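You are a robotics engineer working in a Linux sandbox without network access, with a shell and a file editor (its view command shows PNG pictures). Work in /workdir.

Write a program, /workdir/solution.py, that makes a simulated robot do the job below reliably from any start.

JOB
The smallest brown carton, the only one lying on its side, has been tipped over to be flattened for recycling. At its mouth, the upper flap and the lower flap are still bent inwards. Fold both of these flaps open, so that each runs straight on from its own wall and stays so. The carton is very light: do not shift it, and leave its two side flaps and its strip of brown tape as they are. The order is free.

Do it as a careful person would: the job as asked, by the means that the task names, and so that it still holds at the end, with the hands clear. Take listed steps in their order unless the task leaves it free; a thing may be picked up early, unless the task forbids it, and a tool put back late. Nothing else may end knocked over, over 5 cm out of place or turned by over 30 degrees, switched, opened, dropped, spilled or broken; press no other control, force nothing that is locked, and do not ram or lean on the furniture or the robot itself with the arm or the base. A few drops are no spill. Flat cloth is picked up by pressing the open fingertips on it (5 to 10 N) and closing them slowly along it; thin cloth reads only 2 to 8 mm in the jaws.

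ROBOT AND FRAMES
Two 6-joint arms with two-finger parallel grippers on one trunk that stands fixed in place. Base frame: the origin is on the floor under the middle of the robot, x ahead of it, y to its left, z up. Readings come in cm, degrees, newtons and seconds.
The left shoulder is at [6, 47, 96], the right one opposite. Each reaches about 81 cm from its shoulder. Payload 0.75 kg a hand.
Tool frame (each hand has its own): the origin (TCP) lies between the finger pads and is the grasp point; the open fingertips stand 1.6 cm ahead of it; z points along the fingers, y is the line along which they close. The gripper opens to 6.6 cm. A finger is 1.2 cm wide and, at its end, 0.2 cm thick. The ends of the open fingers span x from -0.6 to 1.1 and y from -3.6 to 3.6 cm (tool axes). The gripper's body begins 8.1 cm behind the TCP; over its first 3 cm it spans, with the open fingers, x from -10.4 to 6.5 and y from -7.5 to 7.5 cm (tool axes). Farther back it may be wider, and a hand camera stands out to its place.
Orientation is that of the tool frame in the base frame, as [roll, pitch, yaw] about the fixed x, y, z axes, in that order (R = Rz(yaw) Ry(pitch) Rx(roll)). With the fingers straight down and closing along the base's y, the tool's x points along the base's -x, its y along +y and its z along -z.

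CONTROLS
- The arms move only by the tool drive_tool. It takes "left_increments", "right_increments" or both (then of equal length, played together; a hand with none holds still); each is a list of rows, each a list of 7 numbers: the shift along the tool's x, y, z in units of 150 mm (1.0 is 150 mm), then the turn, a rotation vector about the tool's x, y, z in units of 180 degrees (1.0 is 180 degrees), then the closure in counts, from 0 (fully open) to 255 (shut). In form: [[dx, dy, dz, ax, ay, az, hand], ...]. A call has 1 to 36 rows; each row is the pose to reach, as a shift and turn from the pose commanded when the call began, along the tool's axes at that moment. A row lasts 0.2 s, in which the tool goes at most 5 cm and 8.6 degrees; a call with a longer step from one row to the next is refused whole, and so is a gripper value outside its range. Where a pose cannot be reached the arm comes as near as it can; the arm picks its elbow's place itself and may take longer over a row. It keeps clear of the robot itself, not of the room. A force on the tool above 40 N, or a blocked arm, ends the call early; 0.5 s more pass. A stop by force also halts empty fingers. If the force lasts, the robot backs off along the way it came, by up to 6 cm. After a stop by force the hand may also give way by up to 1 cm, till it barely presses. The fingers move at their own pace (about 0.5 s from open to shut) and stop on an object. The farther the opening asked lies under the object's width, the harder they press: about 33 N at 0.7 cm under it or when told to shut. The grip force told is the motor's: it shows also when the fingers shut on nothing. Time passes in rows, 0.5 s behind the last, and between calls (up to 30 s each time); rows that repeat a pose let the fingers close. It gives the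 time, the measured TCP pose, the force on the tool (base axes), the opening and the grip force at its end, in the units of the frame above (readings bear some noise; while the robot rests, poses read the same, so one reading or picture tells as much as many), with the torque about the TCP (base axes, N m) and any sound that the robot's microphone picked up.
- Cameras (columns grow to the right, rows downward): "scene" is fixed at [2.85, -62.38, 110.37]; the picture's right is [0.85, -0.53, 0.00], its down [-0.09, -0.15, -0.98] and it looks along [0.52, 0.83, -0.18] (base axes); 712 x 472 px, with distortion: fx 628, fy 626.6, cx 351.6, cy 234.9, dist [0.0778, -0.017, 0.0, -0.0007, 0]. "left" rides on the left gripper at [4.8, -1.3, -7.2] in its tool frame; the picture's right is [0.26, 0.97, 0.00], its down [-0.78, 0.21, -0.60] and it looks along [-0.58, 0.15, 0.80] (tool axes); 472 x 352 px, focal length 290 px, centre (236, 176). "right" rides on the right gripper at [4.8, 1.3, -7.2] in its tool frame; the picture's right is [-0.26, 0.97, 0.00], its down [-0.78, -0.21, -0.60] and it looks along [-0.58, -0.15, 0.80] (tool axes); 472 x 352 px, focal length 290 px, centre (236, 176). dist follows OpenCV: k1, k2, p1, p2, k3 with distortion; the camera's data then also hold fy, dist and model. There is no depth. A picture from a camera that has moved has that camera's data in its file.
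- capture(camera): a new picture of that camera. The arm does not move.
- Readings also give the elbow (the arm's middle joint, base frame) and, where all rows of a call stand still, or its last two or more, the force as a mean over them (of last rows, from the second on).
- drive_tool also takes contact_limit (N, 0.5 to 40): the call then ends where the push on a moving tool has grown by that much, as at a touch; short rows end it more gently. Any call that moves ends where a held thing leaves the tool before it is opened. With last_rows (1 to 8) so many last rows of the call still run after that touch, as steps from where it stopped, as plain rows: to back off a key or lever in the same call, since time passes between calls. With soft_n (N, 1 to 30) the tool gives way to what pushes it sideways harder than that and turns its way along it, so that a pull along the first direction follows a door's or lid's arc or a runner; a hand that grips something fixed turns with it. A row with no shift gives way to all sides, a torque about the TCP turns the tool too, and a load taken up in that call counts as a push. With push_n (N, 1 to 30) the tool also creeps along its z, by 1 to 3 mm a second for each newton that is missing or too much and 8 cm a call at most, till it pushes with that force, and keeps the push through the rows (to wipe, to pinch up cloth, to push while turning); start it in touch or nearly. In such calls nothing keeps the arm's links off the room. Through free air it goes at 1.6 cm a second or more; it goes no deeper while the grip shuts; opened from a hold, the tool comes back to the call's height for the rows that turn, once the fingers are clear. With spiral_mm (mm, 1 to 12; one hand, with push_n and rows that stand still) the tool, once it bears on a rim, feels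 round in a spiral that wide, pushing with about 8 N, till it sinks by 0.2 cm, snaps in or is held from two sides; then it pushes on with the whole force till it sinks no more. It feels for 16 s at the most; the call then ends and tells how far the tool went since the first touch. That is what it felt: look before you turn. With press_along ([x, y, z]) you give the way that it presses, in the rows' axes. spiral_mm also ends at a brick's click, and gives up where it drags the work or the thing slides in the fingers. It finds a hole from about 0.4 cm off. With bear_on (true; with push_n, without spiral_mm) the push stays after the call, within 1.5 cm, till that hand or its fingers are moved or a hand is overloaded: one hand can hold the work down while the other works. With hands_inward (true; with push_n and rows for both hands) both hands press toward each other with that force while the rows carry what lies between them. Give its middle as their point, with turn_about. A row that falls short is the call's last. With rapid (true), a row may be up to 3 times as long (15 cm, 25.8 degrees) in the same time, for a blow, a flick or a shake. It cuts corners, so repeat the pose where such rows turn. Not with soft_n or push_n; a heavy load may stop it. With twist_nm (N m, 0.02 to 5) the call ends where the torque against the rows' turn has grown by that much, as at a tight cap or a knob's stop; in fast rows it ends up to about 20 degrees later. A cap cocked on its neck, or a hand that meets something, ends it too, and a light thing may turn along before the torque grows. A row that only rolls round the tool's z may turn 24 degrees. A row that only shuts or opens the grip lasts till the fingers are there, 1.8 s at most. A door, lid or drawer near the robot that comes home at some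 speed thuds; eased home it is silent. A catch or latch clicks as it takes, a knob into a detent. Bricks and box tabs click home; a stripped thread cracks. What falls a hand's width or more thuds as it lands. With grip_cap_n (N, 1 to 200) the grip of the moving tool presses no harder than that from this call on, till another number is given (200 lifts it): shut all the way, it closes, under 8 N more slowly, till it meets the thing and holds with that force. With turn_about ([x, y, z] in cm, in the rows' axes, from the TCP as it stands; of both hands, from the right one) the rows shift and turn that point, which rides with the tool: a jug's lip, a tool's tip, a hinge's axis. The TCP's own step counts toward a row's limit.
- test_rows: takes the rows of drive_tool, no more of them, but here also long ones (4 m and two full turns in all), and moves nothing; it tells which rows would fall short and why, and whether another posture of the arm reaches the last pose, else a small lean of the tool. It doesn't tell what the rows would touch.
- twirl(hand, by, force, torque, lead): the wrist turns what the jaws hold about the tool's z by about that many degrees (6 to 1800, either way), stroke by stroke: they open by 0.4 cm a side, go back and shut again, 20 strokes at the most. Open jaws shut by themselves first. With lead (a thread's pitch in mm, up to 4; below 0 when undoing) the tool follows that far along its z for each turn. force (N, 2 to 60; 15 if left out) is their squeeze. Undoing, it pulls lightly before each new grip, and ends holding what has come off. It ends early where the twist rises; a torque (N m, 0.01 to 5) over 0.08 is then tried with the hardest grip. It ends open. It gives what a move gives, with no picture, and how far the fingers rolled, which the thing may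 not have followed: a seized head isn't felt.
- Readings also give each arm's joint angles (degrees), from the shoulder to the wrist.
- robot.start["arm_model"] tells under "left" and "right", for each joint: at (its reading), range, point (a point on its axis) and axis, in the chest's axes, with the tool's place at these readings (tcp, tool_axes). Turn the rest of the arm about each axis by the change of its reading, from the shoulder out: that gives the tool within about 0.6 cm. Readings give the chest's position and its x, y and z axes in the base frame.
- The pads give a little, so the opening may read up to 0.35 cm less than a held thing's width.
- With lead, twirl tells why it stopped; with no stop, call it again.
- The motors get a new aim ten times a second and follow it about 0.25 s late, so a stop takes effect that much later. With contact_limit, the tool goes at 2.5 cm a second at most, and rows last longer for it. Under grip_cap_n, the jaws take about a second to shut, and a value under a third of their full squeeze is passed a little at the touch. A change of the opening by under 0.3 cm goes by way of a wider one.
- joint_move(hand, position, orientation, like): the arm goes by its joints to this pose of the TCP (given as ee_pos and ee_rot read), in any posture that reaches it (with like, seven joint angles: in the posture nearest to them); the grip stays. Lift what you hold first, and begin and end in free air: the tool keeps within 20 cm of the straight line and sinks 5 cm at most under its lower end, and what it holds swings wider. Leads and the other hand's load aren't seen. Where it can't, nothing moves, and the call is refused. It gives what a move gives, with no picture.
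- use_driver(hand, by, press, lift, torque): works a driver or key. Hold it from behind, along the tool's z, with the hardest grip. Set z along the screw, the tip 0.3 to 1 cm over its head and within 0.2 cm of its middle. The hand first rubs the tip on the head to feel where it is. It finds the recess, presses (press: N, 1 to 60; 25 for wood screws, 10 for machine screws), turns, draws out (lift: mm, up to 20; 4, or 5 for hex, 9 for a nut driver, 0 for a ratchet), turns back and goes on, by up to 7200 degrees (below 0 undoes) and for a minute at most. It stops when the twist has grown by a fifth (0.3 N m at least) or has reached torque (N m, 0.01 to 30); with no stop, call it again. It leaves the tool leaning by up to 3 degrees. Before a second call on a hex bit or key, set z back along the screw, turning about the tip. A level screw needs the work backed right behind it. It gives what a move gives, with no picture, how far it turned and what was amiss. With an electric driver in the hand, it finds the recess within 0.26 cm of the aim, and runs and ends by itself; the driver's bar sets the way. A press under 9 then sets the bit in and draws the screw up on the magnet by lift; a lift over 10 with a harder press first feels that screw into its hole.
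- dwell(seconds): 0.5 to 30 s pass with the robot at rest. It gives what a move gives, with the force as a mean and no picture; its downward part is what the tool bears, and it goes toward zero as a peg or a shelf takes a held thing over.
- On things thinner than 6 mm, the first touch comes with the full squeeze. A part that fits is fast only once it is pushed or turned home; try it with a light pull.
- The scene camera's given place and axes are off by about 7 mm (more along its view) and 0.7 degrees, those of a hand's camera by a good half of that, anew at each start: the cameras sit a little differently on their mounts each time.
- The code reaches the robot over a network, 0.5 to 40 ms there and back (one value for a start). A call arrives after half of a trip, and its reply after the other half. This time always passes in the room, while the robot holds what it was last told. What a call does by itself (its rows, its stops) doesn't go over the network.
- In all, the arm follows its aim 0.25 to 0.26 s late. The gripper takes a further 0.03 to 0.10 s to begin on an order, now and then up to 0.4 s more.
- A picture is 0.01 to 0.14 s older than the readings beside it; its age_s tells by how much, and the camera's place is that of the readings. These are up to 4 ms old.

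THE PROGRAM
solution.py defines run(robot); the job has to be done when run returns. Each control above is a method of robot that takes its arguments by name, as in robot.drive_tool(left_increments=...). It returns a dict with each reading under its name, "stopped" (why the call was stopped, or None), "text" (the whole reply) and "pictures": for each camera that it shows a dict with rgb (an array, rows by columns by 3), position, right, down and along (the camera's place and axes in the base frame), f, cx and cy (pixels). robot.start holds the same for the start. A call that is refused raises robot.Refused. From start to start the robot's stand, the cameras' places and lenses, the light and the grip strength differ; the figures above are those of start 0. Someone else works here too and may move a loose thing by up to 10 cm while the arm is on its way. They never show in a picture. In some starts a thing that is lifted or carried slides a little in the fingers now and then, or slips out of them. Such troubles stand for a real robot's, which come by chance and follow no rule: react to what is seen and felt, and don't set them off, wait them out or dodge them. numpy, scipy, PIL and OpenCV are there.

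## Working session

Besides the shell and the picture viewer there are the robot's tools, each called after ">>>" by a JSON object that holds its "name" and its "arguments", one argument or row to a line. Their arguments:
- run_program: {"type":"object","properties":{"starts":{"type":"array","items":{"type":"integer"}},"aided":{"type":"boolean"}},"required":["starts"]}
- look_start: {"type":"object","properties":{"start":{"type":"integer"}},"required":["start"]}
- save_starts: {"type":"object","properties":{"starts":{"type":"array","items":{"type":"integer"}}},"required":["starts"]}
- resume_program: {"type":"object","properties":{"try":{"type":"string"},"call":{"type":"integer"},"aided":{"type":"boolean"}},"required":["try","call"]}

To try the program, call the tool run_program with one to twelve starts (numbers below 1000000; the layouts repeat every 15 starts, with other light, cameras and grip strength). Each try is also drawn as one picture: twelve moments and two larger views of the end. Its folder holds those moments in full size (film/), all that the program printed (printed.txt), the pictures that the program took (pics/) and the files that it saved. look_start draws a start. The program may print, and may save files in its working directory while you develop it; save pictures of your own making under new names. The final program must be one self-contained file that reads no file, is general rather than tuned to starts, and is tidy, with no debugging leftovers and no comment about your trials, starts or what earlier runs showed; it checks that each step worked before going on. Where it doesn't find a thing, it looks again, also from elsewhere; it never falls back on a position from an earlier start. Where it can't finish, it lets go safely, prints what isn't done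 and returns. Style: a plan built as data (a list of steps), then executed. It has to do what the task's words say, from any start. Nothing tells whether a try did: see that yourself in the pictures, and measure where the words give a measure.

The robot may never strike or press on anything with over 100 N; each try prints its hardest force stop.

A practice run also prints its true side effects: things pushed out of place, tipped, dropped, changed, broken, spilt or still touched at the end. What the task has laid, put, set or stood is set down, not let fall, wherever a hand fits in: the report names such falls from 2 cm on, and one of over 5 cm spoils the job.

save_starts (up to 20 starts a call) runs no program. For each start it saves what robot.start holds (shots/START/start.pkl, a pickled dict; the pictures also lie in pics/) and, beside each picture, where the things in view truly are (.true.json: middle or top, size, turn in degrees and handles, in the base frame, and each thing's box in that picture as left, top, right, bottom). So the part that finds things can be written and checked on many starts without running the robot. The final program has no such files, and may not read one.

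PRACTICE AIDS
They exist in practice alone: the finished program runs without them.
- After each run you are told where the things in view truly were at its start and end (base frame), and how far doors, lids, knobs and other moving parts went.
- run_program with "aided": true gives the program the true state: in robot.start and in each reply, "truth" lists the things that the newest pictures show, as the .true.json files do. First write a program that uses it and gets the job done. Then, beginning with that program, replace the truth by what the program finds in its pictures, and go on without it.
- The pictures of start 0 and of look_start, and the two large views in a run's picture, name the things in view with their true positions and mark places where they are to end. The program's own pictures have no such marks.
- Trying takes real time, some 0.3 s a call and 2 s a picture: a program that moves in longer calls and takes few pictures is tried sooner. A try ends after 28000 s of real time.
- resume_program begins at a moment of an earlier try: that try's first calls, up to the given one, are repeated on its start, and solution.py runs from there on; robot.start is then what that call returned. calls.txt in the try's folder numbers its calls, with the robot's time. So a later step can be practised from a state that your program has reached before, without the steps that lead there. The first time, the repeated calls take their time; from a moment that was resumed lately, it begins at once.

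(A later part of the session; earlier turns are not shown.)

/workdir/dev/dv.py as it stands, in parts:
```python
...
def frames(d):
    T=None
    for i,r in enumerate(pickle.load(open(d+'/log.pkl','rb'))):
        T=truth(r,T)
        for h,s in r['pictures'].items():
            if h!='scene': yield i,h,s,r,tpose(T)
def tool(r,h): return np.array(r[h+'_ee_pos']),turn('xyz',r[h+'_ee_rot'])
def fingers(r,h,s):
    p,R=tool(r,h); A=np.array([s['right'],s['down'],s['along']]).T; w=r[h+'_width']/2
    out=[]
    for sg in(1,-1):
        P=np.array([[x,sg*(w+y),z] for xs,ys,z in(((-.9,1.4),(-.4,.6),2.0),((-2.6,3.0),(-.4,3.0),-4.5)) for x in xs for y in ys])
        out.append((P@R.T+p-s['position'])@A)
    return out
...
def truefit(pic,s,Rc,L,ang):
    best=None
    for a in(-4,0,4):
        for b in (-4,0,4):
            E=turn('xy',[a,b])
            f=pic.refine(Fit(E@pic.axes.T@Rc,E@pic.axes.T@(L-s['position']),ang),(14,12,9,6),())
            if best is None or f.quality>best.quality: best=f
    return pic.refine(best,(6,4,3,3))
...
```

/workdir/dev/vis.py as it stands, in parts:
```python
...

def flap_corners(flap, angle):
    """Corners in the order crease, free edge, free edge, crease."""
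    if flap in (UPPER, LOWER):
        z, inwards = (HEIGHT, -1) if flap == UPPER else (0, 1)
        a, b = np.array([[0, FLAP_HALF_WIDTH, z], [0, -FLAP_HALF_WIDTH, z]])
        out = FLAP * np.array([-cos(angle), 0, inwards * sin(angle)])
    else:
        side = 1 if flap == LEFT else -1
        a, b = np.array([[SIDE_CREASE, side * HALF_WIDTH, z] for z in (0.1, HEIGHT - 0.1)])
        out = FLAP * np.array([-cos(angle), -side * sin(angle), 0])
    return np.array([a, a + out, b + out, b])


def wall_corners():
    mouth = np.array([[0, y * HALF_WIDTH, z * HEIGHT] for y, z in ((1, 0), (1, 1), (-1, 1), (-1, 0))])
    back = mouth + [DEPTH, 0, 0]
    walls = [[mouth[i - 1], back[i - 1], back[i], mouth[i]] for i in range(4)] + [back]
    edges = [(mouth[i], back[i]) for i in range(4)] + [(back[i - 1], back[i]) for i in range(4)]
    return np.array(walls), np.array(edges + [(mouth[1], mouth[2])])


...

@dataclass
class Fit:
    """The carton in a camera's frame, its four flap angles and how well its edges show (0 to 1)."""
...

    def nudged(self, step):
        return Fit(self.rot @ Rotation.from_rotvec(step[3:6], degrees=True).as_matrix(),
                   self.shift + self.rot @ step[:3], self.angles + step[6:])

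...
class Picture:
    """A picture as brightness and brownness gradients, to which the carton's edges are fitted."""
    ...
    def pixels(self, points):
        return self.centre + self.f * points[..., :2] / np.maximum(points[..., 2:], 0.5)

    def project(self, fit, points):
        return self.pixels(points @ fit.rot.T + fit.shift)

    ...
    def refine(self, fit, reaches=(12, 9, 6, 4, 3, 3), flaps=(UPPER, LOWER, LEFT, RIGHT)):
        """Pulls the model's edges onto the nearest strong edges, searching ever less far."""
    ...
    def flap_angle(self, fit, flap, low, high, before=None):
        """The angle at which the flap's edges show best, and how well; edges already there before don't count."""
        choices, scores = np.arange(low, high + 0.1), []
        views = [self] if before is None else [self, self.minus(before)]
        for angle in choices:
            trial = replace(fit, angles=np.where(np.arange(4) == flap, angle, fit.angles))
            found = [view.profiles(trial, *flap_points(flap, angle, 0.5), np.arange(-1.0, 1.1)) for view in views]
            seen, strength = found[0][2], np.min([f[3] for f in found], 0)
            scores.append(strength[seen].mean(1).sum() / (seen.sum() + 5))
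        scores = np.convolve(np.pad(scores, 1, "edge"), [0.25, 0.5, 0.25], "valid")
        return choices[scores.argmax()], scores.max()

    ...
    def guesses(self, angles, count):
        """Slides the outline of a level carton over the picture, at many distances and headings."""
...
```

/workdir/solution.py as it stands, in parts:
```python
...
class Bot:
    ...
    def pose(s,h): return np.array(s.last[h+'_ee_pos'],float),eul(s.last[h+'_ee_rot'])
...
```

View /workdir/pics/m.png

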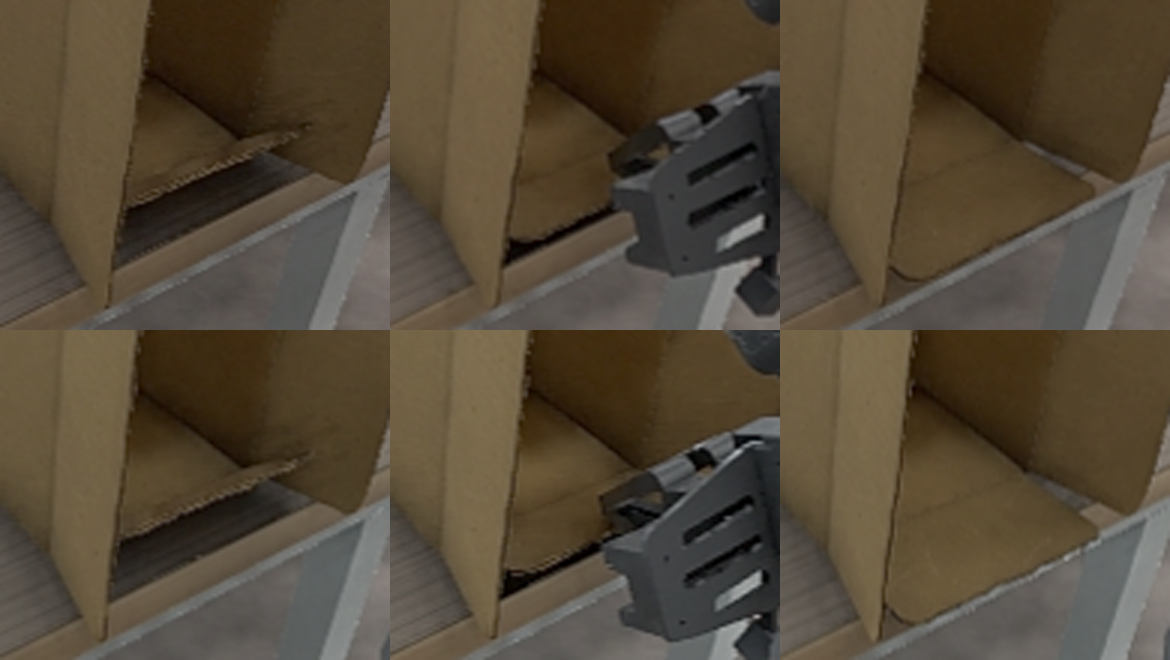

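```bash
cd /workdir; cat > dev/t4.py <<'E'
from dv import *
for d in sorted(glob.glob('runs/009*')):
    for i,h,s,r,(Rc,L,ang) in [f for f in frames(d) if f[1]=='right' or f[0]==0]:
        pic=Picture(s,fingers(r,h,s)); f=truefit(pic,s,Rc,L,ang)
        A=Rc@f.rot.T; E=A@pic.axes.T; p,R=tool(r,h); eye=L+Rc@f.eye
        v=Rotation.from_matrix(E).as_rotvec(degrees=True)
        print(d[-2:],'%2d'%i,h[0],'t',r['time'],'q %.2f'%f.quality,'at',(p-L).round(0),'tcp',eye+E@(p-s['position'])-p,'base',v.round(1),'tool',(R.T@v).round(1))
E
python3 dev/t4.py
```

```text
t0  0 l t 1.9 q 0.80 at [-21.  22.  24.] tcp [ 0.79 -0.81 -0.36] base [ 2.4 -1.1 -3. ] tool [-1.5  1.2  3.6]
t0  1 r t 3.8 q 0.80 at [-31.  -0.  29.] tcp [ 0.16  0.35 -0.47] base [ 0.9 -0.4 -1.7] tool [-0.6 -0.5  1.8]
t0  2 r t 5.3 q 0.75 at [-21.  -0.  23.] tcp [-0.13  0.28 -0.4 ] base [ 0.9 -0.8 -1.5] tool [-0.4 -0.9  1.7]
t0  4 r t 7.0 q 0.67 at [-10.  -0.   9.] tcp [-0.19  0.28 -0.31] base [ 2.1  0.2 -0.4] tool [-0.8  0.2  2. ]
t0  6 r t 9.3 q 0.25 at [-3.  0.  7.] tcp [-1.69  0.37 -0.01] base [ 1.1  3.5 -1.3] tool [0.6 3.5 1.6]
t0 13 r t 21.7 q 0.25 at [-3.  0. 12.] tcp [-0.11 -1.71 -1.04] base [ 0.9 -0.6  6.8] tool [-6.7 -0.5  1.5]
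t0 32 r t 55.9 q 0.77 at [-21.  -1.  21.] tcp [ 0.07  0.14 -0.36] base [ 0.8 -0.7 -1. ] tool [-0.5 -0.7  1.1]
t1  0 l t 1.9 q 0.81 at [-21.  23.  24.] tcp [-0.57 -1.35  1.14] base [-2.1 -1.3  0.7] tool [ 0.1 -2.5 -0.8]
t1  1 r t 3.5 q 0.78 at [-26.  -0.  29.] tcp [0.35 0.85 1.  ] base [1.  2.5 2.7] tool [-1.6  2.4 -2.5]
t1  2 r t 4.9 q 0.74 at [-20.  -1.  23.] tcp [ 0.34  0.99 -0.39] base [ 0.5 -0.3  2.4] tool [-1.  -0.4 -2.2]
t1  4 r t 6.6 q 0.75 at [-10.   0.   9.] tcp [ 0.38  0.35 -0.52] base [-1.7 -0.8  2. ] tool [-0.9 -0.7 -2.5]
t1  6 r t 8.8 q 0.42 at [-3. -0.  7.] tcp [-1.16  0.49  0.2 ] base [-1.5  2.3 -1.4] tool [ 2.   2.3 -0.7]
t1 13 r t 21.1 q 0.24 at [-3.  0. 12.] tcp [-0.36 -1.75 -1.42] base [-1.8 -4.5  5.8] tool [-6.  -4.4 -1.3]
t1 33 r t 57.1 q 0.75 at [-20.  -1.  21.] tcp [ 0.3   0.84 -0.42] base [ 0.6 -0.3  2.7] tool [-1.1 -0.4 -2.5]
t5  0 l t 2.0 q 0.82 at [-21.  23.  24.] tcp [-0.07  0.2   0.85] base [-1.1  0.2  0.6] tool [ 0.7 -0.7 -0.8]
t5  1 r t 3.5 q 0.79 at [-26.  -5.  30.] tcp [-0.13 -0.37  1.06] base [0.3 2.9 0.6] tool [-0.7  2.9 -0.6]
t5  2 r t 4.9 q 0.79 at [-21.  -1.  22.] tcp [-0.37 -0.63  0.96] base [0.4 2.9 0.6] tool [-0.8  2.8 -0.4]
t5  4 r t 6.7 q 0.61 at [-10.  -0.   9.] tcp [-0.26 -1.57 -0.51] base [-0.7  1.3 -0.5] tool [ 0.8  1.3 -0.3]
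t5  6 r t 8.8 q 0.24 at [-3.  0.  7.] tcp [-0.25 -0.9  -0.32] base [-1.6  2.1 -2. ] tool [ 2.6  2.1 -0.4]
t5 14 r t 20.5 q 0.25 at [-3.  0. 12.] tcp [-0.07 -2.25 -1.4 ] base [-3.3 -3.9 -0.6] tool [ 0.3 -3.9 -3.3]
t5 33 r t 57.5 q 0.76 at [-21.  -1.  20.] tcp [ 0.17 -0.66  0.54] base [0.6 1.8 0.8] tool [-1.   1.7 -0.7]
t7  0 l t 2.2 q 0.81 at [-21.  23.  24.] tcp [0.1  0.19 0.4 ] base [ 1.6 -0.8 -1.9] tool [-1.1  0.8  2.2]
t7  1 r t 4.3 q 0.83 at [-26.  -0.  29.] tcp [-0.06 -0.33  0.43] base [ 2.5  5.5 -5.4] tool [-2.2  5.2  5.7]
t7  2 r t 5.6 q 0.78 at [-21.  -0.  23.] tcp [ 0.17 -0.59 -0.25] base [ 3.2  4.1 -6.1] tool [-2.   3.8  6.8]
t7  4 r t 7.4 q 0.49 at [-10.  -0.   9.] tcp [-0.43  1.44  0.26] base [  0.3   2.3 -12.1] tool [10.3  2.4  6.4]
t7  6 r t 9.5 q 0.28 at [-3. -0.  7.] tcp [-0.34 -0.9  -0.13] base [ 2.6  1.9 -2.3] tool [0.7 1.9 3.4]
t7 12 r t 20.2 q 0.14 at [-3.  0. 12.] tcp [-1.23  1.5   0.81] base [-1.4 -5.1  2.2] tool [-2.4 -5.1 -1.3]
t7 33 r t 58.5 q 0.76 at [-21.  -1.  21.] tcp [-0.5   0.1   0.16] base [ 2.7  3.6 -7.1] tool [-1.3  3.6  7.5]
```

```bash
cd /workdir; cat > dev/main.py <<'E'
"""Folds open the upper and the lower flap of the small carton that lies on its side.

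An edge model of the carton is fitted to the pictures of both hand cameras. The shut right fingers
then lead each flap along its arc in short steps, while the left camera watches flap and carton.
Lengths are in cm and angles in degrees.
"""
import copy
import itertools
from dataclasses import dataclass, replace
from typing import Callable

import cv2
import numpy as np
from scipy.spatial.transform import Rotation

# The carton's frame: origin in the middle of the lower flap's crease, x into the mouth, z up.
DEPTH, HALF_WIDTH, HEIGHT, FLAP = 13.1, 7.0, 19.9, 6.8
FLAP_HALF_WIDTH = 6.6
SIDE_CREASE = -0.3
MIDDLE = np.array([0, 0, HEIGHT / 2])
UPPER, LOWER, LEFT, RIGHT = range(4)  # flaps; 0 degrees is straight on, more is bent inwards
HALF_SHUT = (50, 50, -10, -10)  # the flap angles from which a search begins
OPEN_RANGE = {UPPER: (-8, 5), LOWER: (-8, 9)}
FIRST_OVERBEND, MOST_OVERBEND = -20, -50

GOOD_FIT, GOOD_FLAP = 0.62, 0.3  # how well the edges of the carton and of one flap have to show
OPEN, SHUT = 0, 255

# Where to look for the carton: hand, place of its camera and the point looked at (base frame).
SURVEYS = [
    [("left", (23, 24, 104), (52, 0, 82)), ("right", (23, -26, 104), (52, 0, 82))],
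    [("left", (25, 32, 104), (54, 18, 82)), ("right", (25, -32, 104), (54, -18, 82))],
    [("left", (32, 20, 106), (66, 0, 82)), ("right", (32, -20, 106), (66, 0, 82))],
    [("left", (20, 30, 108), (46, 0, 80)), ("right", (16, -4, 108), (50, 0, 80))],
]
# Places of the cameras around the carton, and the pixel on which each holds it, clear of the fingers.
LEFT_EYE, RIGHT_EYE, FRONT_EYE = (-26, 27, 30), (-26, -24, 30), (-31, -2, 17)
CLEAR_PIXEL = {"left": (205, 222), "right": (267, 222)}
STAND_OFF, STAND_OFF_DIP = (-11, 0, 11), 25  # where the fingers wait before the mouth

# Parts of a hand as cross-sections (x range, y range, z) in its tool frame.
FINGER = [((-0.9, 1.4), (-0.4, 0.6), 2.0), ((-2.6, 3.0), (-0.4, 3.0), -4.5)]
SHUT_HAND = [
    [((-1.3, 1.8), (-0.9, 0.9), 2.3), ((-3.5, 3.8), (-3.6, 3.6), -4.5), ((-3.5, 3.8), (-3.6, 3.6), -8)],
    [((-4, 7), (-6.5, 6.5), -7.5), ((-4, 5), (-6.5, 6.5), -20)],
    [((-13, -3), (-3.2, 3.2), -9), ((-13, -3), (-3.2, 3.2), -17)],
]


class Trouble(Exception):
    """A step cannot go on as it began."""


# ---------------------------------------------------------------- geometry

def sin(deg):
    return np.sin(np.radians(deg))


def cos(deg):
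    return np.cos(np.radians(deg))


def turn(axes, deg):
    return Rotation.from_euler(axes, deg, degrees=True).as_matrix()


def unit(v):
    return v / np.linalg.norm(v, axis=-1, keepdims=True)


def bearing(v):
    return np.degrees(np.arctan2(v[1], v[0]))


def aim(dip, yaw):
    """The tool's axes with the fingers dipping so far below level and the camera under them."""
    return turn("yz", [dip - 90, yaw]) @ np.diag([-1.0, 1.0, -1.0])


def solid(sections):
    return np.array([[x, y, z] for xs, ys, z in sections for x in xs for y in ys])


@dataclass
class Place:
    """Where the carton lies in the base frame."""
    origin: np.ndarray
    yaw: float

    def to_base(self, points):
        return self.origin + np.asarray(points) @ turn("z", self.yaw).T

    def to_carton(self, points):
        return (points - self.origin) @ turn("z", self.yaw)


# ---------------------------------------------------------------- the carton's edges

E
python3 - <<'E'
s=open('dev/vis.py').read()
a=s.index('def flap_corners'); b=s.index('@dataclass\nclass Fit')
open('dev/main.py','a').write(s[a:b]+'# ---------------------------------------------------------------- seeing\n\n'+s[b:])
E
cat >> dev/main.py <<'E'

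    def search(self, angles):
        """The best fit of the carton anywhere in the picture."""
        fits = sorted(map(self.refine, self.guesses(angles, 30)), key=lambda fit: -fit.quality)
        return max(map(self.polish, fits[:3]), key=lambda fit: fit.quality)

    def polish(self, fit):
        """Tries each flap over its whole swing, in case the fit has settled on a wrong edge."""
        for flap, low in ((UPPER, -45), (LOWER, -2), (LEFT, -45), (RIGHT, -45)):
            trial = self.refine(fit.with_angle(flap, self.flap_angle(fit, flap, low, 80)[0]), (6, 4, 3, 3))
            fit = max(fit, trial, key=lambda each: each.quality)
        return fit


@dataclass
class Sighting:
    """One view: the TCP as read, the TCP as seen in the carton's frame, and the carton's yaw and flaps."""
    read: np.ndarray
    seen: np.ndarray
    yaw: float
    angles: np.ndarray


def place_from(sightings):
    """The carton's place and the worst disagreement. The hands' positions count for more than their turns."""
    read, seen = np.array([s.read for s in sightings]), np.array([s.seen for s in sightings])
    flat = np.array([1, 1j, 0])
    by_position = np.vdot((seen - seen.mean(0)) @ flat, (read - read.mean(0)) @ flat)
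    by_turn = sum(cos(s.yaw) + 1j * sin(s.yaw) for s in sightings)
    yaw = np.angle(by_position + 60 * by_turn, deg=True)
    origins = read - seen @ turn("z", yaw).T
    return Place(origins.mean(0), yaw), np.linalg.norm(origins - origins.mean(0), axis=1).max()


# ---------------------------------------------------------------- the robot

class Hand:
    """One arm with its camera. It keeps the commanded pose, from which the rows of a move count."""

    def __init__(self, robot, side):
        self.robot, self.side, self.grip = robot, side, OPEN
        self.read(robot.start)
        self.commanded = self.position, self.axes
        shot = robot.start["pictures"][side]
        self.eye_offset = self.axes.T @ (shot["position"] - self.position)
        self.eye_axes = self.axes.T @ np.array([shot["right"], shot["down"], shot["along"]]).T
        column, row = CLEAR_PIXEL[side]
        self.gaze = self.eye_axes @ unit(np.array([column - shot["cx"], row - shot["cy"], shot["f"]]))

    def read(self, reply):
        self.position = np.array(reply[self.side + "_ee_pos"], float)
        self.axes = turn("xyz", reply[self.side + "_ee_rot"])
        self.width = reply[self.side + "_width"]

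    @property
    def lag(self):
        return self.commanded[0] - self.position

    def move(self, position, axes, stride=3.0):
        """Commands a straight way to a pose."""
        start, start_axes = self.commanded
        shift = start_axes.T @ (position - start)
        twist = Rotation.from_matrix(start_axes.T @ axes).as_rotvec(degrees=True)
        count = int(max(np.linalg.norm(shift) / stride, np.linalg.norm(twist) / 8)) + 1
        if count > 36:
            halfway = start_axes @ Rotation.from_rotvec(twist / 2, degrees=True).as_matrix()
            self.move((start + position) / 2, halfway, stride)
            self.move(position, axes, stride)
            return
        whole = np.concatenate([shift / 15, twist / 180])
        rows = [[*map(float, whole * k / count), self.grip] for k in range(1, count + 1)]
        reply = self.robot.drive_tool(**{self.side + "_increments": rows})
        self.read(reply)
        self.commanded = position, axes
        if reply["stopped"] or any("out of reach" in key for key in reply):
            self.commanded = self.position, self.axes
            raise Trouble(f"the {self.side} hand fell short ({reply['stopped'] or 'out of reach'})")

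    def reach(self, position, axes, stride):
        """Moves to a pose, commanding as far beyond it as the soft arm now trails."""
        self.move(position + self.lag, self.commanded[1] @ self.axes.T @ axes, stride)

    def look_at(self, eye, target):
        """Opens the fingers and takes the camera to a place from which it faces a target."""
        way = unit(np.subtract(target, eye))
        dip = min(np.arange(0, 120, 0.5), key=lambda each: abs((aim(each, 0) @ self.gaze)[2] - way[2]))
        axes = aim(dip, bearing(way) - bearing(aim(dip, 0) @ self.gaze))
        self.grip = OPEN
        self.move(eye - axes @ self.eye_offset, axes)
        self.read(self.robot.dwell(seconds=0.5))

    def picture(self, covered=()):
        finger = solid(FINGER) + [0, self.width / 2, 0]
        own = [(finger * [1, side, 1] - self.eye_offset) @ self.eye_axes for side in (1, -1)]
        return Picture(self.robot.capture(camera=self.side)["pictures"][self.side], [*own, *covered])

    def sighting(self, fit):
        carton_to_tool = self.eye_axes @ fit.rot
        return Sighting(self.position, fit.eye - carton_to_tool.T @ self.eye_offset,
                        bearing(self.axes @ carton_to_tool[:, 0]), fit.angles)


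# ---------------------------------------------------------------- the job

class Job:
    """What is known of the carton, and the actions and checks of which the plan is made."""

    def __init__(self, robot):
        self.robot = robot
        self.hands = {side: Hand(robot, side) for side in ("left", "right")}
        self.watcher, self.worker = self.hands.values()
        self.place = None  # the carton in the base frame
        self.anchor = None  # the watcher's fit at the time when the place was measured
        self.fit = None  # the watcher's newest fit
        self.angles = np.array(HALF_SHUT, float)
        self.overbend = FIRST_OVERBEND
        self.way_out = []  # poses (point, dip) that take the fingers off the carton
        self.inspected = False

    def is_found(self):
        return self.place is not None

    def is_measured(self):
        return self.anchor is not None

    def is_open(self, flap):
        low, high = OPEN_RANGE[flap]
        return low <= self.angles[flap] <= high

    def is_inspected(self):
        return self.inspected

    def find(self):
        """Looks over the bench from one pair of places after another."""
        for survey in SURVEYS:
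            for side, eye, target in survey:
                self.hands[side].look_at(eye, target)
            fit, hand = max(((hand.picture().search(self.angles), hand) for hand in self.hands.values()),
                            key=lambda found: found[0].quality)
            if fit.quality >= GOOD_FIT:
                self.place, _ = place_from([hand.sighting(fit)])
                return
        raise Trouble("the carton is not in sight")

    def view(self, hand, eye):
        """Fits the carton as a camera sees it from a place, or else from a little aside."""
        for aside in ((0, 0, 0), (-3, -3, 3), (-3, 3, -2)):
            hand.look_at(self.place.to_base(np.add(eye, aside)), self.place.to_base(MIDDLE))
            fit = hand.picture().search(self.angles)
            if fit.quality >= GOOD_FIT:
                return fit
        self.place = self.anchor = None
        raise Trouble("the carton is out of sight")

    def measure(self):
        """Fixes the carton's place from three views, and leaves the left camera watching it."""
        fits, sightings = [], []
        for hand, eye in ((self.watcher, LEFT_EYE), (self.worker, RIGHT_EYE), (self.worker, FRONT_EYE)):
            fits.append(self.view(hand, eye))
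            sightings.append(hand.sighting(fits[-1]))
            self.place, disagreement = place_from(sightings)
            if disagreement > 2.0 or np.linalg.norm(fits[-1].eye - eye) > 8:
                self.place, _ = place_from(sightings[-1:])
                raise Trouble("the views of the carton disagree")
        self.anchor = self.fit = fits[0]
        self.angles = self.fit.angles

    def watch(self, leeway):
        """A new picture by the watcher; makes sure that the carton still lies where it was measured."""
        parts = [self.place.to_carton(self.worker.position + solid(part) @ self.worker.axes.T) for part in SHUT_HAND]
        picture = self.watcher.picture([self.fit.to_camera(part) for part in parts])
        self.fit = picture.refine(replace(self.fit, angles=self.angles), (5, 3), ())
        strayed = np.linalg.norm(self.fit.to_camera(MIDDLE) - self.anchor.to_camera(MIDDLE))
        if strayed > leeway or self.fit.quality < 0.7 * self.anchor.quality:
            self.anchor = None
            raise Trouble("the carton is no longer seen where it was measured")
        return picture

    def follow(self, flap, low, high, before=None):
        """The flap's present angle, which has to lie between two bounds."""
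        angle, strength = self.watch(2.0).flap_angle(self.fit, flap, low, high, before)
        if strength < GOOD_FLAP:
            self.anchor = None
            raise Trouble("the flap is lost from sight")
        self.angles = self.fit.with_angle(flap, angle).angles
        return angle

    @property
    def fingers(self):
        return self.place.to_carton(self.worker.position)

    def go(self, point, dip, stride):
        self.worker.reach(self.place.to_base(point), aim(dip, self.place.yaw), stride)

    def push(self, ahead, up, dip):
        self.go(self.fingers * [1, 0, 1] + [ahead, 0, up], dip, 0.5)

    def stand_off(self):
        """Shuts the fingers before the mouth and checks on the carton before they go in."""
        self.inspected = False
        self.worker.grip = SHUT
        self.worker.move(self.place.to_base(STAND_OFF), aim(STAND_OFF_DIP, self.place.yaw), 2.0)
        return self.watch(1.2)

    def let_go(self):
        while self.way_out:
            self.go(*self.way_out.pop(0), 1.5)

    def fold_upper(self):
        """Lifts the flap from below, past straight by as much as it springs back."""
        dip = -5
        self.stand_off()
        angle = rest = self.follow(UPPER, -45, 80)
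        if rest <= OPEN_RANGE[UPPER][1]:
            return
        below = flap_edge(UPPER, rest) + [1.1, 0, -2.4]
        self.way_out = [((-7, 0, min(below[2], HEIGHT - 5.8)), dip), (STAND_OFF, STAND_OFF_DIP)]
        self.go(below + [-2.5, 0, -0.8], dip + 8, 1.5)
        self.go(below, dip, 1.0)
        ceiling = flap_edge(UPPER, self.overbend)[2] + 1.5
        for _ in range(40):
            if angle < self.overbend + 1.5 or self.fingers[2] > ceiling:
                break
            touching = angle < rest - 3
            slant = angle + 2 if touching else min(25, rest)
            step = np.clip(np.radians(angle - self.overbend) * 5.5, 0.25, 0.8) if touching else 0.5
            self.push(-step * sin(slant), step * cos(slant), dip)
            angle = self.follow(UPPER, angle - 25, rest + 10)
        self.way_out[0] = ((-7, 0, min(self.fingers[2] - 2, HEIGHT - 5.8)), dip)
        self.let_go()
        spring_back = self.follow(UPPER, -45, 80) - angle
        self.overbend = np.clip(-2 - spring_back, MOST_OVERBEND, FIRST_OVERBEND)

    def fold_lower(self):
        """Leads the flap down until the bench stops it, and lets go at once."""
        dip = 25
        self.stand_off()
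        angle = rest = self.angles[LOWER]
        self.way_out = [(STAND_OFF, STAND_OFF_DIP)]
        self.go(flap_edge(LOWER, rest) + [0.9 + 1.3 * sin(rest), 0, 1.2 + 1.3 * cos(rest)], dip, 1.0)
        self.way_out.insert(0, ((-6.8, 0, 8), dip))
        free_lag = 0
        for _ in range(30):
            step = np.clip(np.radians(angle) * 3.5, 0.35, 0.7)
            slant = angle + 5 if angle > 8 else 0
            self.push(-step * sin(slant), -step * cos(slant), dip)
            if angle > 12:
                angle = self.follow(LOWER, max(angle - 15, 0), angle + 3)
                free_lag = min(free_lag, self.worker.lag[2])
                floor = self.fingers[2] - flap_edge(LOWER, angle)[2]
            else:
                angle = np.degrees(max(self.fingers[2] - floor, 0) / FLAP)
                if self.worker.lag[2] < free_lag - 0.3 or self.fingers[2] < floor - 0.7:
                    break
        self.let_go()
        self.follow(LOWER, 0, rest + 5)

    def inspect(self):
        """Takes the fingers well clear, lets the card settle and looks at the flaps once more."""
        self.worker.look_at(self.place.to_base(RIGHT_EYE), self.place.to_base(MIDDLE))
        self.robot.dwell(seconds=3)
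        self.follow(UPPER, -45, 80)
        self.follow(LOWER, 0, 60)
        self.inspected = True


# ---------------------------------------------------------------- the plan

@dataclass(frozen=True)
class Step:
    name: str
    action: Callable
    check: Callable
    tries: int
    vital: bool = False  # the later steps cannot run without it


PLAN = [
    Step("find the carton", Job.find, Job.is_found, 4, vital=True),
    Step("measure where the carton lies", Job.measure, Job.is_measured, 8, vital=True),
    Step("fold the upper flap open", Job.fold_upper, lambda job: job.is_open(UPPER), 7),
    Step("fold the lower flap open", Job.fold_lower, lambda job: job.is_open(LOWER), 4),
    Step("inspect the flaps with the hands clear", Job.inspect, Job.is_inspected, 6),
]


def attempt(name, action, job):
    try:
        action(job)
    except (Trouble, job.robot.Refused) as trouble:
        print(f"Could not {name}: {trouble}.")


def run(robot):
    """Always takes up the first step whose check fails, as long as that step has tries left."""
    job = Job(robot)
    tries = {step: step.tries for step in PLAN}
    while True:
        due = [step for step in PLAN if not step.check(job) and (tries[step] or step.vital)]
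        if not due or not tries[due[0]]:
            break
        tries[due[0]] -= 1
        attempt(due[0].name, due[0].action, job)
        while job.way_out:
            attempt("back out", Job.let_go, job)
    undone = [step.name for step in PLAN if not step.check(job)]
    if undone:
        print("Not done: " + "; ".join(undone) + ".")
    else:
        print(f"Done: the upper flap is {job.angles[UPPER]:.0f} and the lower flap "
              f"{job.angles[LOWER]:.0f} degrees off straight.")
E
python3 - <<'E'
s=open('dev/main.py').read()
s=s.replace('''def wall_corners():''','''def flap_edge(flap, angle):
    """The middle of a flap's free edge."""
    return flap_corners(flap, angle)[1:3].mean(0)


def wall_corners():''')
s=s.replace('''    def nudged(self, step):''','''    def to_camera(self, points):
        return points @ self.rot.T + self.shift

    def with_angle(self, flap, angle):
        return replace(self, angles=np.where(np.arange(4) == flap, angle, self.angles))

    def nudged(self, step):''')
s=s.replace("self.pixels(points @ fit.rot.T + fit.shift)","self.pixels(fit.to_camera(points))")
s=s.replace("trial = replace(fit, angles=np.where(np.arange(4) == flap, angle, fit.angles))","trial = fit.with_angle(flap, angle)")
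open('dev/main.py','w').write(s)
E
cat > dev/wrap.py <<'E'


import pickle
np.set_printoptions(precision=2,suppress=True,linewidth=200)
_run=run
class Spy:
    def __init__(s,r): s.r=r; s.start=r.start; s.Refused=r.Refused; s.last=dict(r.start); s.log=[]; s.T={}; s.note(r.start)
    def note(s,x):
        s.last={**s.last,**x}
        s.T.update({t['name'].replace('small carton','').strip():t for t in x.get('truth',[])}); return x
    def drive_tool(s,**k): return s.note(s.r.drive_tool(**k))
    def dwell(s,**k): return s.note(s.r.dwell(**k))
    def capture(s,**k):
        x=s.note(s.r.capture(**k)); s.log.append({**s.last,'truth':list(s.T.values())}); return x
    def ang(s): return np.array([s.T.get('top %s flap'%k,{}).get('now',np.nan) for k in('back','front','left','right')])
    def piv(s,k='front'): return np.array(s.T.get('top %s flap'%k,{}).get('pivot',[np.nan]*3))
def run(robot):
    spy=Spy(robot); out=open('trace.txt','w'); S={'tip':0}
    def tr(*a): print(spy.last['time'],len(spy.log)-1,*a,file=out,flush=True)
    def hook(cls,name,after):
        f=getattr(cls,name)
        def g(self,*a,**k):
            r=None
            try:
                r=f(self,*a,**k); return r
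            finally: after(self,r,*a)
        setattr(cls,name,g); return g
    def sh():
        if 'U' not in S or np.isnan(S['U'][0]): S['U']=spy.piv('back')
        d=spy.piv('back')-S['U']; S['tip']=max(S['tip'],np.linalg.norm(d)); return d
    hook(Picture,'search',lambda s,r,*a:(sh(),tr('search q %.2f'%r.quality,'eye',r.eye,'dang',r.angles-spy.ang())))
    hook(Hand,'sighting',lambda s,r,*a:tr('sight',s.side,r.read-spy.piv()-turn('z',-1)@r.seen,'yaw %.1f'%r.yaw))
    hook(Picture,'flap_angle',lambda s,r,*a:S.update(q=r[1]))
    hook(Job,'go',lambda s,r,*a:tr('go',s.worker.position-spy.piv(),'lag',s.worker.lag,'true',spy.ang(),sh()))
    hook(Job,'follow',lambda s,r,*a:tr('    follow','UL'[a[0]],r,'true',spy.ang()[a[0]],'q %.2f %.2f'%(S['q'],s.fit.quality),s.anchor and '%.2f'%np.linalg.norm(s.fit.to_camera(MIDDLE)-s.anchor.to_camera(MIDDLE))))
    def staged(st):
        def act(job):
            S['tip']=0
            try: st.action(job)
            finally:
                m=(st.action.__name__,'t',spy.last['time'])
                if st.vital: m+=(job.place and job.place.origin-spy.piv(),job.place and round(job.place.yaw,1))
                else: m+=('seen',job.angles[:2].round(),'true',spy.ang(),'shift',sh(),'tip %.1f'%S['tip'])
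                tr(*m)
                if st.action.__name__!='find': print(*m)
        return replace(st,action=act)
    PLAN[:]=[staged(s) for s in PLAN]
    if 'inject' in globals(): inject(spy,hook)
    try: _run(spy)
    finally: pickle.dump(spy.log,open('log.pkl','wb'))
E
cat dev/main.py dev/wrap.py > solution.py; python3 -c "import solution"
```

```text
(no output)
```

>>> {"name": "run_program", "arguments": {
  "starts": [1,5,0],
  "aided": true
}}

```text
start 1: the program ran to its end; ended at 99 s after 138 calls; force stops 0; side effects: none; picture: runs/011_start1/film.png
truly, at the start (base frame, cm): small carton top front flap middle [45.8, -4.6, 74.5], turned to 43.2 degrees (shut 90.0, open 0.0); small carton top back flap middle [46.3, -4.7, 89.1], turned to 56.5 degrees (shut 90.0, open 0.0); small carton top right flap middle [44.5, -12.7, 82.0], turned to -19.6 degrees (shut 90.0, open 0.0); small carton end panel middle [54.5, -4.8, 92.0], turned to 0.0 degrees (shut 0.0, open 88.0); small carton tape middle [55.7, -4.8, 92.6], turned -91.0 degrees; small carton top left flap middle [44.7, 3.0, 82.0], turned to -12.7 degrees (shut 90.0, open 0.0); small carton tape length middle [59.1, -4.9, 92.2], turned to 23.3 degrees (shut 0.0, open 165.0); small carton side panel middle [54.4, -11.7, 82.1], turned to -0.0 degrees (shut 0.0, open 88.0); small carton far side panel middle [54.7, 2.1, 82.1], turned to -0.0 degrees (shut 0.0, open 88.0); small carton middle [54.6, -4.8, 72.2], turned -91.0 degrees; small carton bottom front flap middle [60.9, -4.9, 75.6], turned to 90.2 degrees (shut 90.0, open 0.0)
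truly, at the end (base frame, cm): small carton top front flap middle [45.3, -4.5, 72.3], turned to 2.1 degrees (shut 90.0, open 0.0); small carton top back flap middle [45.3, -4.5, 92.0], turned to -1.8 degrees (shut 90.0, open 0.0); small carton top right flap middle [45.0, -12.5, 82.0], turned to -19.6 degrees (shut 90.0, open 0.0); small carton top left flap middle [45.2, 3.1, 82.0], turned to -12.7 degrees (shut 90.0, open 0.0); small carton side panel middle [54.9, -11.6, 82.1], turned to -0.0 degrees (shut 0.0, open 88.0); small carton end panel middle [55.0, -4.7, 92.0], turned to 0.0 degrees (shut 0.0, open 88.0); small carton far side panel middle [55.2, 2.2, 82.1], turned to -0.0 degrees (shut 0.0, open 88.0); small carton tape middle [56.2, -4.7, 92.6], turned -91.0 degrees; small carton tape length middle [59.6, -4.8, 92.2], turned to 23.1 degrees (shut 0.0, open 165.0); small carton bottom back flap middle [61.3, -4.8, 88.6], turned to 89.8 degrees (shut 90.0, open 0.0); small carton middle [55.1, -4.7, 72.2], turned -91.0 degrees; small carton bottom left flap middle [61.8, -1.3, 82.1], turned to 90.0 degrees (shut 90.0, open 0.0); small carton bottom front flap middle [61.4, -4.8, 75.6], turned to 90.2 degrees (shut 90.0, open 0.0)
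truly, parts that move: small carton top front flap turns from 90 (shut) to 0 (open) degrees: 43.2 at the start, -8.4 to 43.2 on the way, 2.1 at the end; small carton top back flap turns from 90 (shut) to 0 (open) degrees: 56.5 at the start, -35.5 to 56.5 on the way, -1.8 at the end; small carton top right flap turns from 90 (shut) to 0 (open) degrees: -19.6 at the start, -19.6 to -19.6 on the way, -19.6 at the end; small carton end panel turns from 0 (shut) to 88 (open) degrees: 0 at the start, 0 to 0 on the way, 0 at the end; small carton top left flap turns from 90 (shut) to 0 (open) degrees: -12.7 at the start, -12.7 to -12.7 on the way, -12.7 at the end; small carton tape length turns from 0 (shut) to 165 (open) degrees: 23.3 at the start, 23.1 to 23.3 on the way, 23.1 at the end; small carton side panel turns from 0 (shut) to 88 (open) degrees: -0 at the start, -0 to -0 on the way, -0 at the end; small carton far side panel turns from 0 (shut) to 88 (open) degrees: -0 at the start, -0 to -0 on the way, -0 at the end
measure t 21.4 [-0.03 -0.74 -0.27] -2.2
fold_upper t 50.9 seen [13. 40.] true [ 12.8  43.2 -12.7 -19.6] shift [0.1 0.1 0. ] tip 0.5
fold_upper t 74.1 seen [-6. 40.] true [ -5.9  43.1 -12.7 -19.6] shift [0.1 0.1 0. ] tip 0.2
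fold_lower t 91.9 seen [-6.  4.] true [ -1.8   2.1 -12.7 -19.6] shift [0.5 0.1 0. ] tip 1.0
inspect t 98.8 seen [-4.  2.] true [ -1.8   2.1 -12.7 -19.6] shift [0.5 0.1 0. ] tip 0.5
Done: the upper flap is -4 and the lower flap 2 degrees off straight.

start 5: the program ran to its end; ended at 217 s after 267 calls; force stops 0; side effects: none; picture: runs/011_start5/film.png
truly, at the start (base frame, cm): small carton top front flap middle [45.8, 0.3, 74.5], turned to 43.2 degrees (shut 90.0, open 0.0); small carton top back flap middle [46.3, 0.3, 89.1], turned to 56.5 degrees (shut 90.0, open 0.0); small carton top right flap middle [44.5, -7.7, 82.0], turned to -19.6 degrees (shut 90.0, open 0.0); small carton end panel middle [54.5, 0.2, 92.0], turned to 0.0 degrees (shut 0.0, open 88.0); small carton tape middle [55.7, 0.2, 92.6], turned -91.0 degrees; small carton top left flap middle [44.7, 8.0, 82.0], turned to -12.7 degrees (shut 90.0, open 0.0); small carton side panel middle [54.4, -6.7, 82.1], turned to -0.0 degrees (shut 0.0, open 88.0); small carton tape length middle [59.1, 0.1, 92.2], turned to 23.3 degrees (shut 0.0, open 165.0); small carton far side panel middle [54.7, 7.1, 82.1], turned to -0.0 degrees (shut 0.0, open 88.0); small carton middle [54.6, 0.2, 72.2], turned -91.0 degrees; small carton bottom front flap middle [60.9, 0.1, 75.6], turned to 90.2 degrees (shut 90.0, open 0.0)
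truly, at the end (base frame, cm): small carton top front flap middle [45.2, 0.1, 72.7], turned to 10.2 degrees (shut 90.0, open 0.0); small carton top back flap middle [45.1, 0.1, 92.1], turned to -2.8 degrees (shut 90.0, open 0.0); small carton top right flap middle [45.0, -7.9, 82.0], turned to -19.6 degrees (shut 90.0, open 0.0); small carton top left flap middle [44.9, 7.8, 82.0], turned to -12.8 degrees (shut 90.0, open 0.0); small carton side panel middle [54.8, -6.8, 82.1], turned to 0.0 degrees (shut 0.0, open 88.0); small carton end panel middle [54.8, 0.1, 92.0], turned to 0.0 degrees (shut 0.0, open 88.0); small carton tape middle [56.1, 0.1, 92.6], turned -90.0 degrees; small carton far side panel middle [54.9, 7.0, 82.1], turned to -0.0 degrees (shut 0.0, open 88.0); small carton tape length middle [59.4, 0.1, 92.2], turned to 23.0 degrees (shut 0.0, open 165.0); small carton bottom back flap middle [61.2, 0.1, 88.6], turned to 89.7 degrees (shut 90.0, open 0.0); small carton bottom right flap middle [61.5, -3.4, 82.1], turned to 90.0 degrees (shut 90.0, open 0.0); small carton middle [54.9, 0.1, 72.2], turned -90.0 degrees; small carton bottom left flap middle [61.5, 3.6, 82.1], turned to 90.0 degrees (shut 90.0, open 0.0); small carton bottom front flap middle [61.2, 0.1, 75.6], turned to 90.2 degrees (shut 90.0, open 0.0)
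truly, parts that move: small carton top front flap turns from 90 (shut) to 0 (open) degrees: 43.2 at the start, 0.1 to 43.2 on the way, 10.2 at the end; small carton top back flap turns from 90 (shut) to 0 (open) degrees: 56.5 at the start, -31.1 to 56.5 on the way, -2.8 at the end; small carton top right flap turns from 90 (shut) to 0 (open) degrees: -19.6 at the start, -19.6 to -19.6 on the way, -19.6 at the end; small carton end panel turns from 0 (shut) to 88 (open) degrees: 0 at the start, 0 to 0 on the way, 0 at the end; small carton top left flap turns from 90 (shut) to 0 (open) degrees: -12.7 at the start, -12.9 to -12.7 on the way, -12.8 at the end; small carton side panel turns from 0 (shut) to 88 (open) degrees: -0 at the start, -0 to -0 on the way, 0 at the end; small carton tape length turns from 0 (shut) to 165 (open) degrees: 23.3 at the start, 23 to 23.3 on the way, 23 at the end; small carton far side panel turns from 0 (shut) to 88 (open) degrees: -0 at the start, -0 to -0 on the way, -0 at the end
measure t 21.7 [ 0.12  0.39 -0.55] -0.8
fold_upper t 54.2 seen [10. 41.] true [  9.9  43.2 -12.7 -19.6] shift [0. 0. 0.] tip 0.5
fold_upper t 80.1 seen [-30.  41.] true [  2.7  43.1 -12.7 -19.6] shift [ 0.1 -0.1  0. ] tip 2.6
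Could not fold the upper flap open: the carton is no longer seen where it was measured.
measure t 93.0 [ 0.08  0.35 -0.18] -0.7
fold_lower t 111.9 seen [2. 6.] true [  9.2   6.7 -12.9 -19.6] shift [ 0.2 -0.1  0. ] tip 0.2
inspect t 118.8 seen [8. 6.] true [  9.2   6.7 -12.9 -19.6] shift [ 0.2 -0.1  0. ] tip 0.2
fold_upper t 144.2 seen [8. 6.] true [  2.7   8.7 -12.8 -19.6] shift [ 0.3 -0.1  0. ] tip 1.6
fold_upper t 163.5 seen [-31.   6.] true [-31.1   9.5 -12.8 -19.6] shift [ 2.7 -0.2  1.4] tip 3.0
Could not fold the upper flap open: the carton is no longer seen where it was measured.
measure t 179.7 [0.67 1.1  3.08] 0.5
Could not measure where the carton lies: the views of the carton disagree.
measure t 194.1 [0.88 1.06 3.34] 0.5
Could not measure where the carton lies: the views of the carton disagree.
measure t 208.7 [ 0.13  0.37 -0.67] -0.1
inspect t 217.2 seen [-3.  7.] true [ -2.8  10.2 -12.8 -19.6] shift [ 0.3 -0.2  0. ] tip 0.4
Done: the upper flap is -3 and the lower flap 7 degrees off straight.

start 0: the program ran to its end; ended at 31 s after 22 calls; force stops 0; side effects: none; picture: runs/011_start0/film.png
truly, at the start (base frame, cm): small carton top front flap middle [50.8, -4.7, 74.5], turned to 43.2 degrees (shut 90.0, open 0.0); small carton top back flap middle [51.3, -4.7, 89.1], turned to 56.5 degrees (shut 90.0, open 0.0); small carton top left flap middle [49.7, 3.0, 82.0], turned to -12.7 degrees (shut 90.0, open 0.0); small carton end panel middle [59.5, -4.8, 92.0], turned to 0.0 degrees (shut 0.0, open 88.0); small carton tape middle [60.7, -4.8, 92.6], turned -91.0 degrees; small carton far side panel middle [59.7, 2.1, 82.1], turned to -0.0 degrees (shut 0.0, open 88.0); small carton top right flap middle [49.5,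 -12.7, 82.0], turned to -19.6 degrees (shut 90.0, open 0.0); small carton tape length middle [64.1, -4.9, 92.2], turned to 23.3 degrees (shut 0.0, open 165.0); small carton side panel middle [59.4, -11.7, 82.1], turned to -0.0 degrees (shut 0.0, open 88.0); small carton bottom left flap middle [66.3, -1.4, 82.1], turned to 90.0 degrees (shut 90.0, open 0.0); small carton middle [59.6, -4.8, 72.2], turned -91.0 degrees; small carton bottom front flap middle [65.9, -4.9, 75.6], turned to 90.2 degrees (shut 90.0, open 0.0)
truly, at the end (base frame, cm): small carton top front flap middle [50.8, -4.7, 74.5], turned to 43.2 degrees (shut 90.0, open 0.0); small carton top back flap middle [51.3, -4.7, 89.1], turned to 56.5 degrees (shut 90.0, open 0.0); small carton top right flap middle [49.5, -12.7, 82.0], turned to -19.6 degrees (shut 90.0, open 0.0); small carton top left flap middle [49.7, 3.0, 82.0], turned to -12.7 degrees (shut 90.0, open 0.0); small carton far side panel middle [59.7, 2.1, 82.1], turned to -0.0 degrees (shut 0.0, open 88.0); small carton bottom left flap middle [66.3, -1.4, 82.1], turned to 90.0 degrees (shut 90.0, open 0.0); small carton tape middle [60.7, -4.8, 92.6], turned -91.0 degrees; small carton tape length middle [64.1, -4.9, 92.2], turned to 23.3 degrees (shut 0.0, open 165.0); small carton end panel middle [59.5, -4.8, 92.0], turned to 0.0 degrees (shut 0.0, open 88.0); small carton side panel middle [59.4, -11.7, 82.1], turned to -0.0 degrees (shut 0.0, open 88.0); small carton tape length middle [66.4, -4.9, 82.1], turned to 0.0 degrees (shut 0.0, open 165.0); small carton middle [59.6, -4.8, 72.2], turned -91.0 degrees; red carton top front flap middle [89.4, 45.0, 92.0], turned to -52.1 degrees (shut 90.0, open 0.0); small carton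 bottom front flap middle [65.9, -4.9, 75.6], turned to 90.2 degrees (shut 90.0, open 0.0); small carton bottom right flap middle [66.2, -8.4, 82.1], turned to 90.0 degrees (shut 90.0, open 0.0); green-marked carton top front flap middle [98.3, 26.0, 95.6], turned to -1.0 degrees (shut 90.0, open 0.0)
truly, parts that move: small carton top front flap turns from 90 (shut) to 0 (open) degrees: 43.2 at the start, 43.2 to 43.2 on the way, 43.2 at the end; small carton top back flap turns from 90 (shut) to 0 (open) degrees: 56.5 at the start, 56.5 to 56.5 on the way, 56.5 at the end; small carton top left flap turns from 90 (shut) to 0 (open) degrees: -12.7 at the start, -12.7 to -12.7 on the way, -12.7 at the end; small carton end panel turns from 0 (shut) to 88 (open) degrees: 0 at the start, 0 to 0 on the way, 0 at the end; small carton far side panel turns from 0 (shut) to 88 (open) degrees: -0 at the start, -0 to -0 on the way, -0 at the end; small carton top right flap turns from 90 (shut) to 0 (open) degrees: -19.6 at the start, -19.6 to -19.6 on the way, -19.6 at the end; small carton tape length turns from 0 (shut) to 165 (open) degrees: 23.3 at the start, 23.3 to 23.3 on the way, 23.3 at the end; small carton side panel turns from 0 (shut) to 88 (open) degrees: -0 at the start, -0 to -0 on the way, -0 at the end
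measure t 21.1 [38.69  2.24 -1.87] -35.5
Could not measure where the carton lies: the views of the carton disagree.
measure t 26.4 [38.69  2.24 -1.87] -35.5
Could not measure where the carton lies: the left hand fell short (out of reach).
measure t 27.1 [38.69  2.24 -1.87] -35.5
Could not measure where the carton lies: the left hand fell short (out of reach).
measure t 27.9 [38.69  2.24 -1.87] -35.5
Could not measure where the carton lies: the left hand fell short (out of reach).
measure t 28.6 [38.69  2.24 -1.87] -35.5
Could not measure where the carton lies: the left hand fell short (out of reach).
measure t 29.3 [38.69  2.24 -1.87] -35.5
Could not measure where the carton lies: the left hand fell short (out of reach).
measure t 30.0 [38.69  2.24 -1.87] -35.5
Could not measure where the carton lies: the left hand fell short (out of reach).
measure t 30.7 [38.69  2.24 -1.87] -35.5
Could not measure where the carton lies: the left hand fell short (out of reach).
Not done: measure where the carton lies; fold the upper flap open; fold the lower flap open; inspect the flaps with the hands clear.
```

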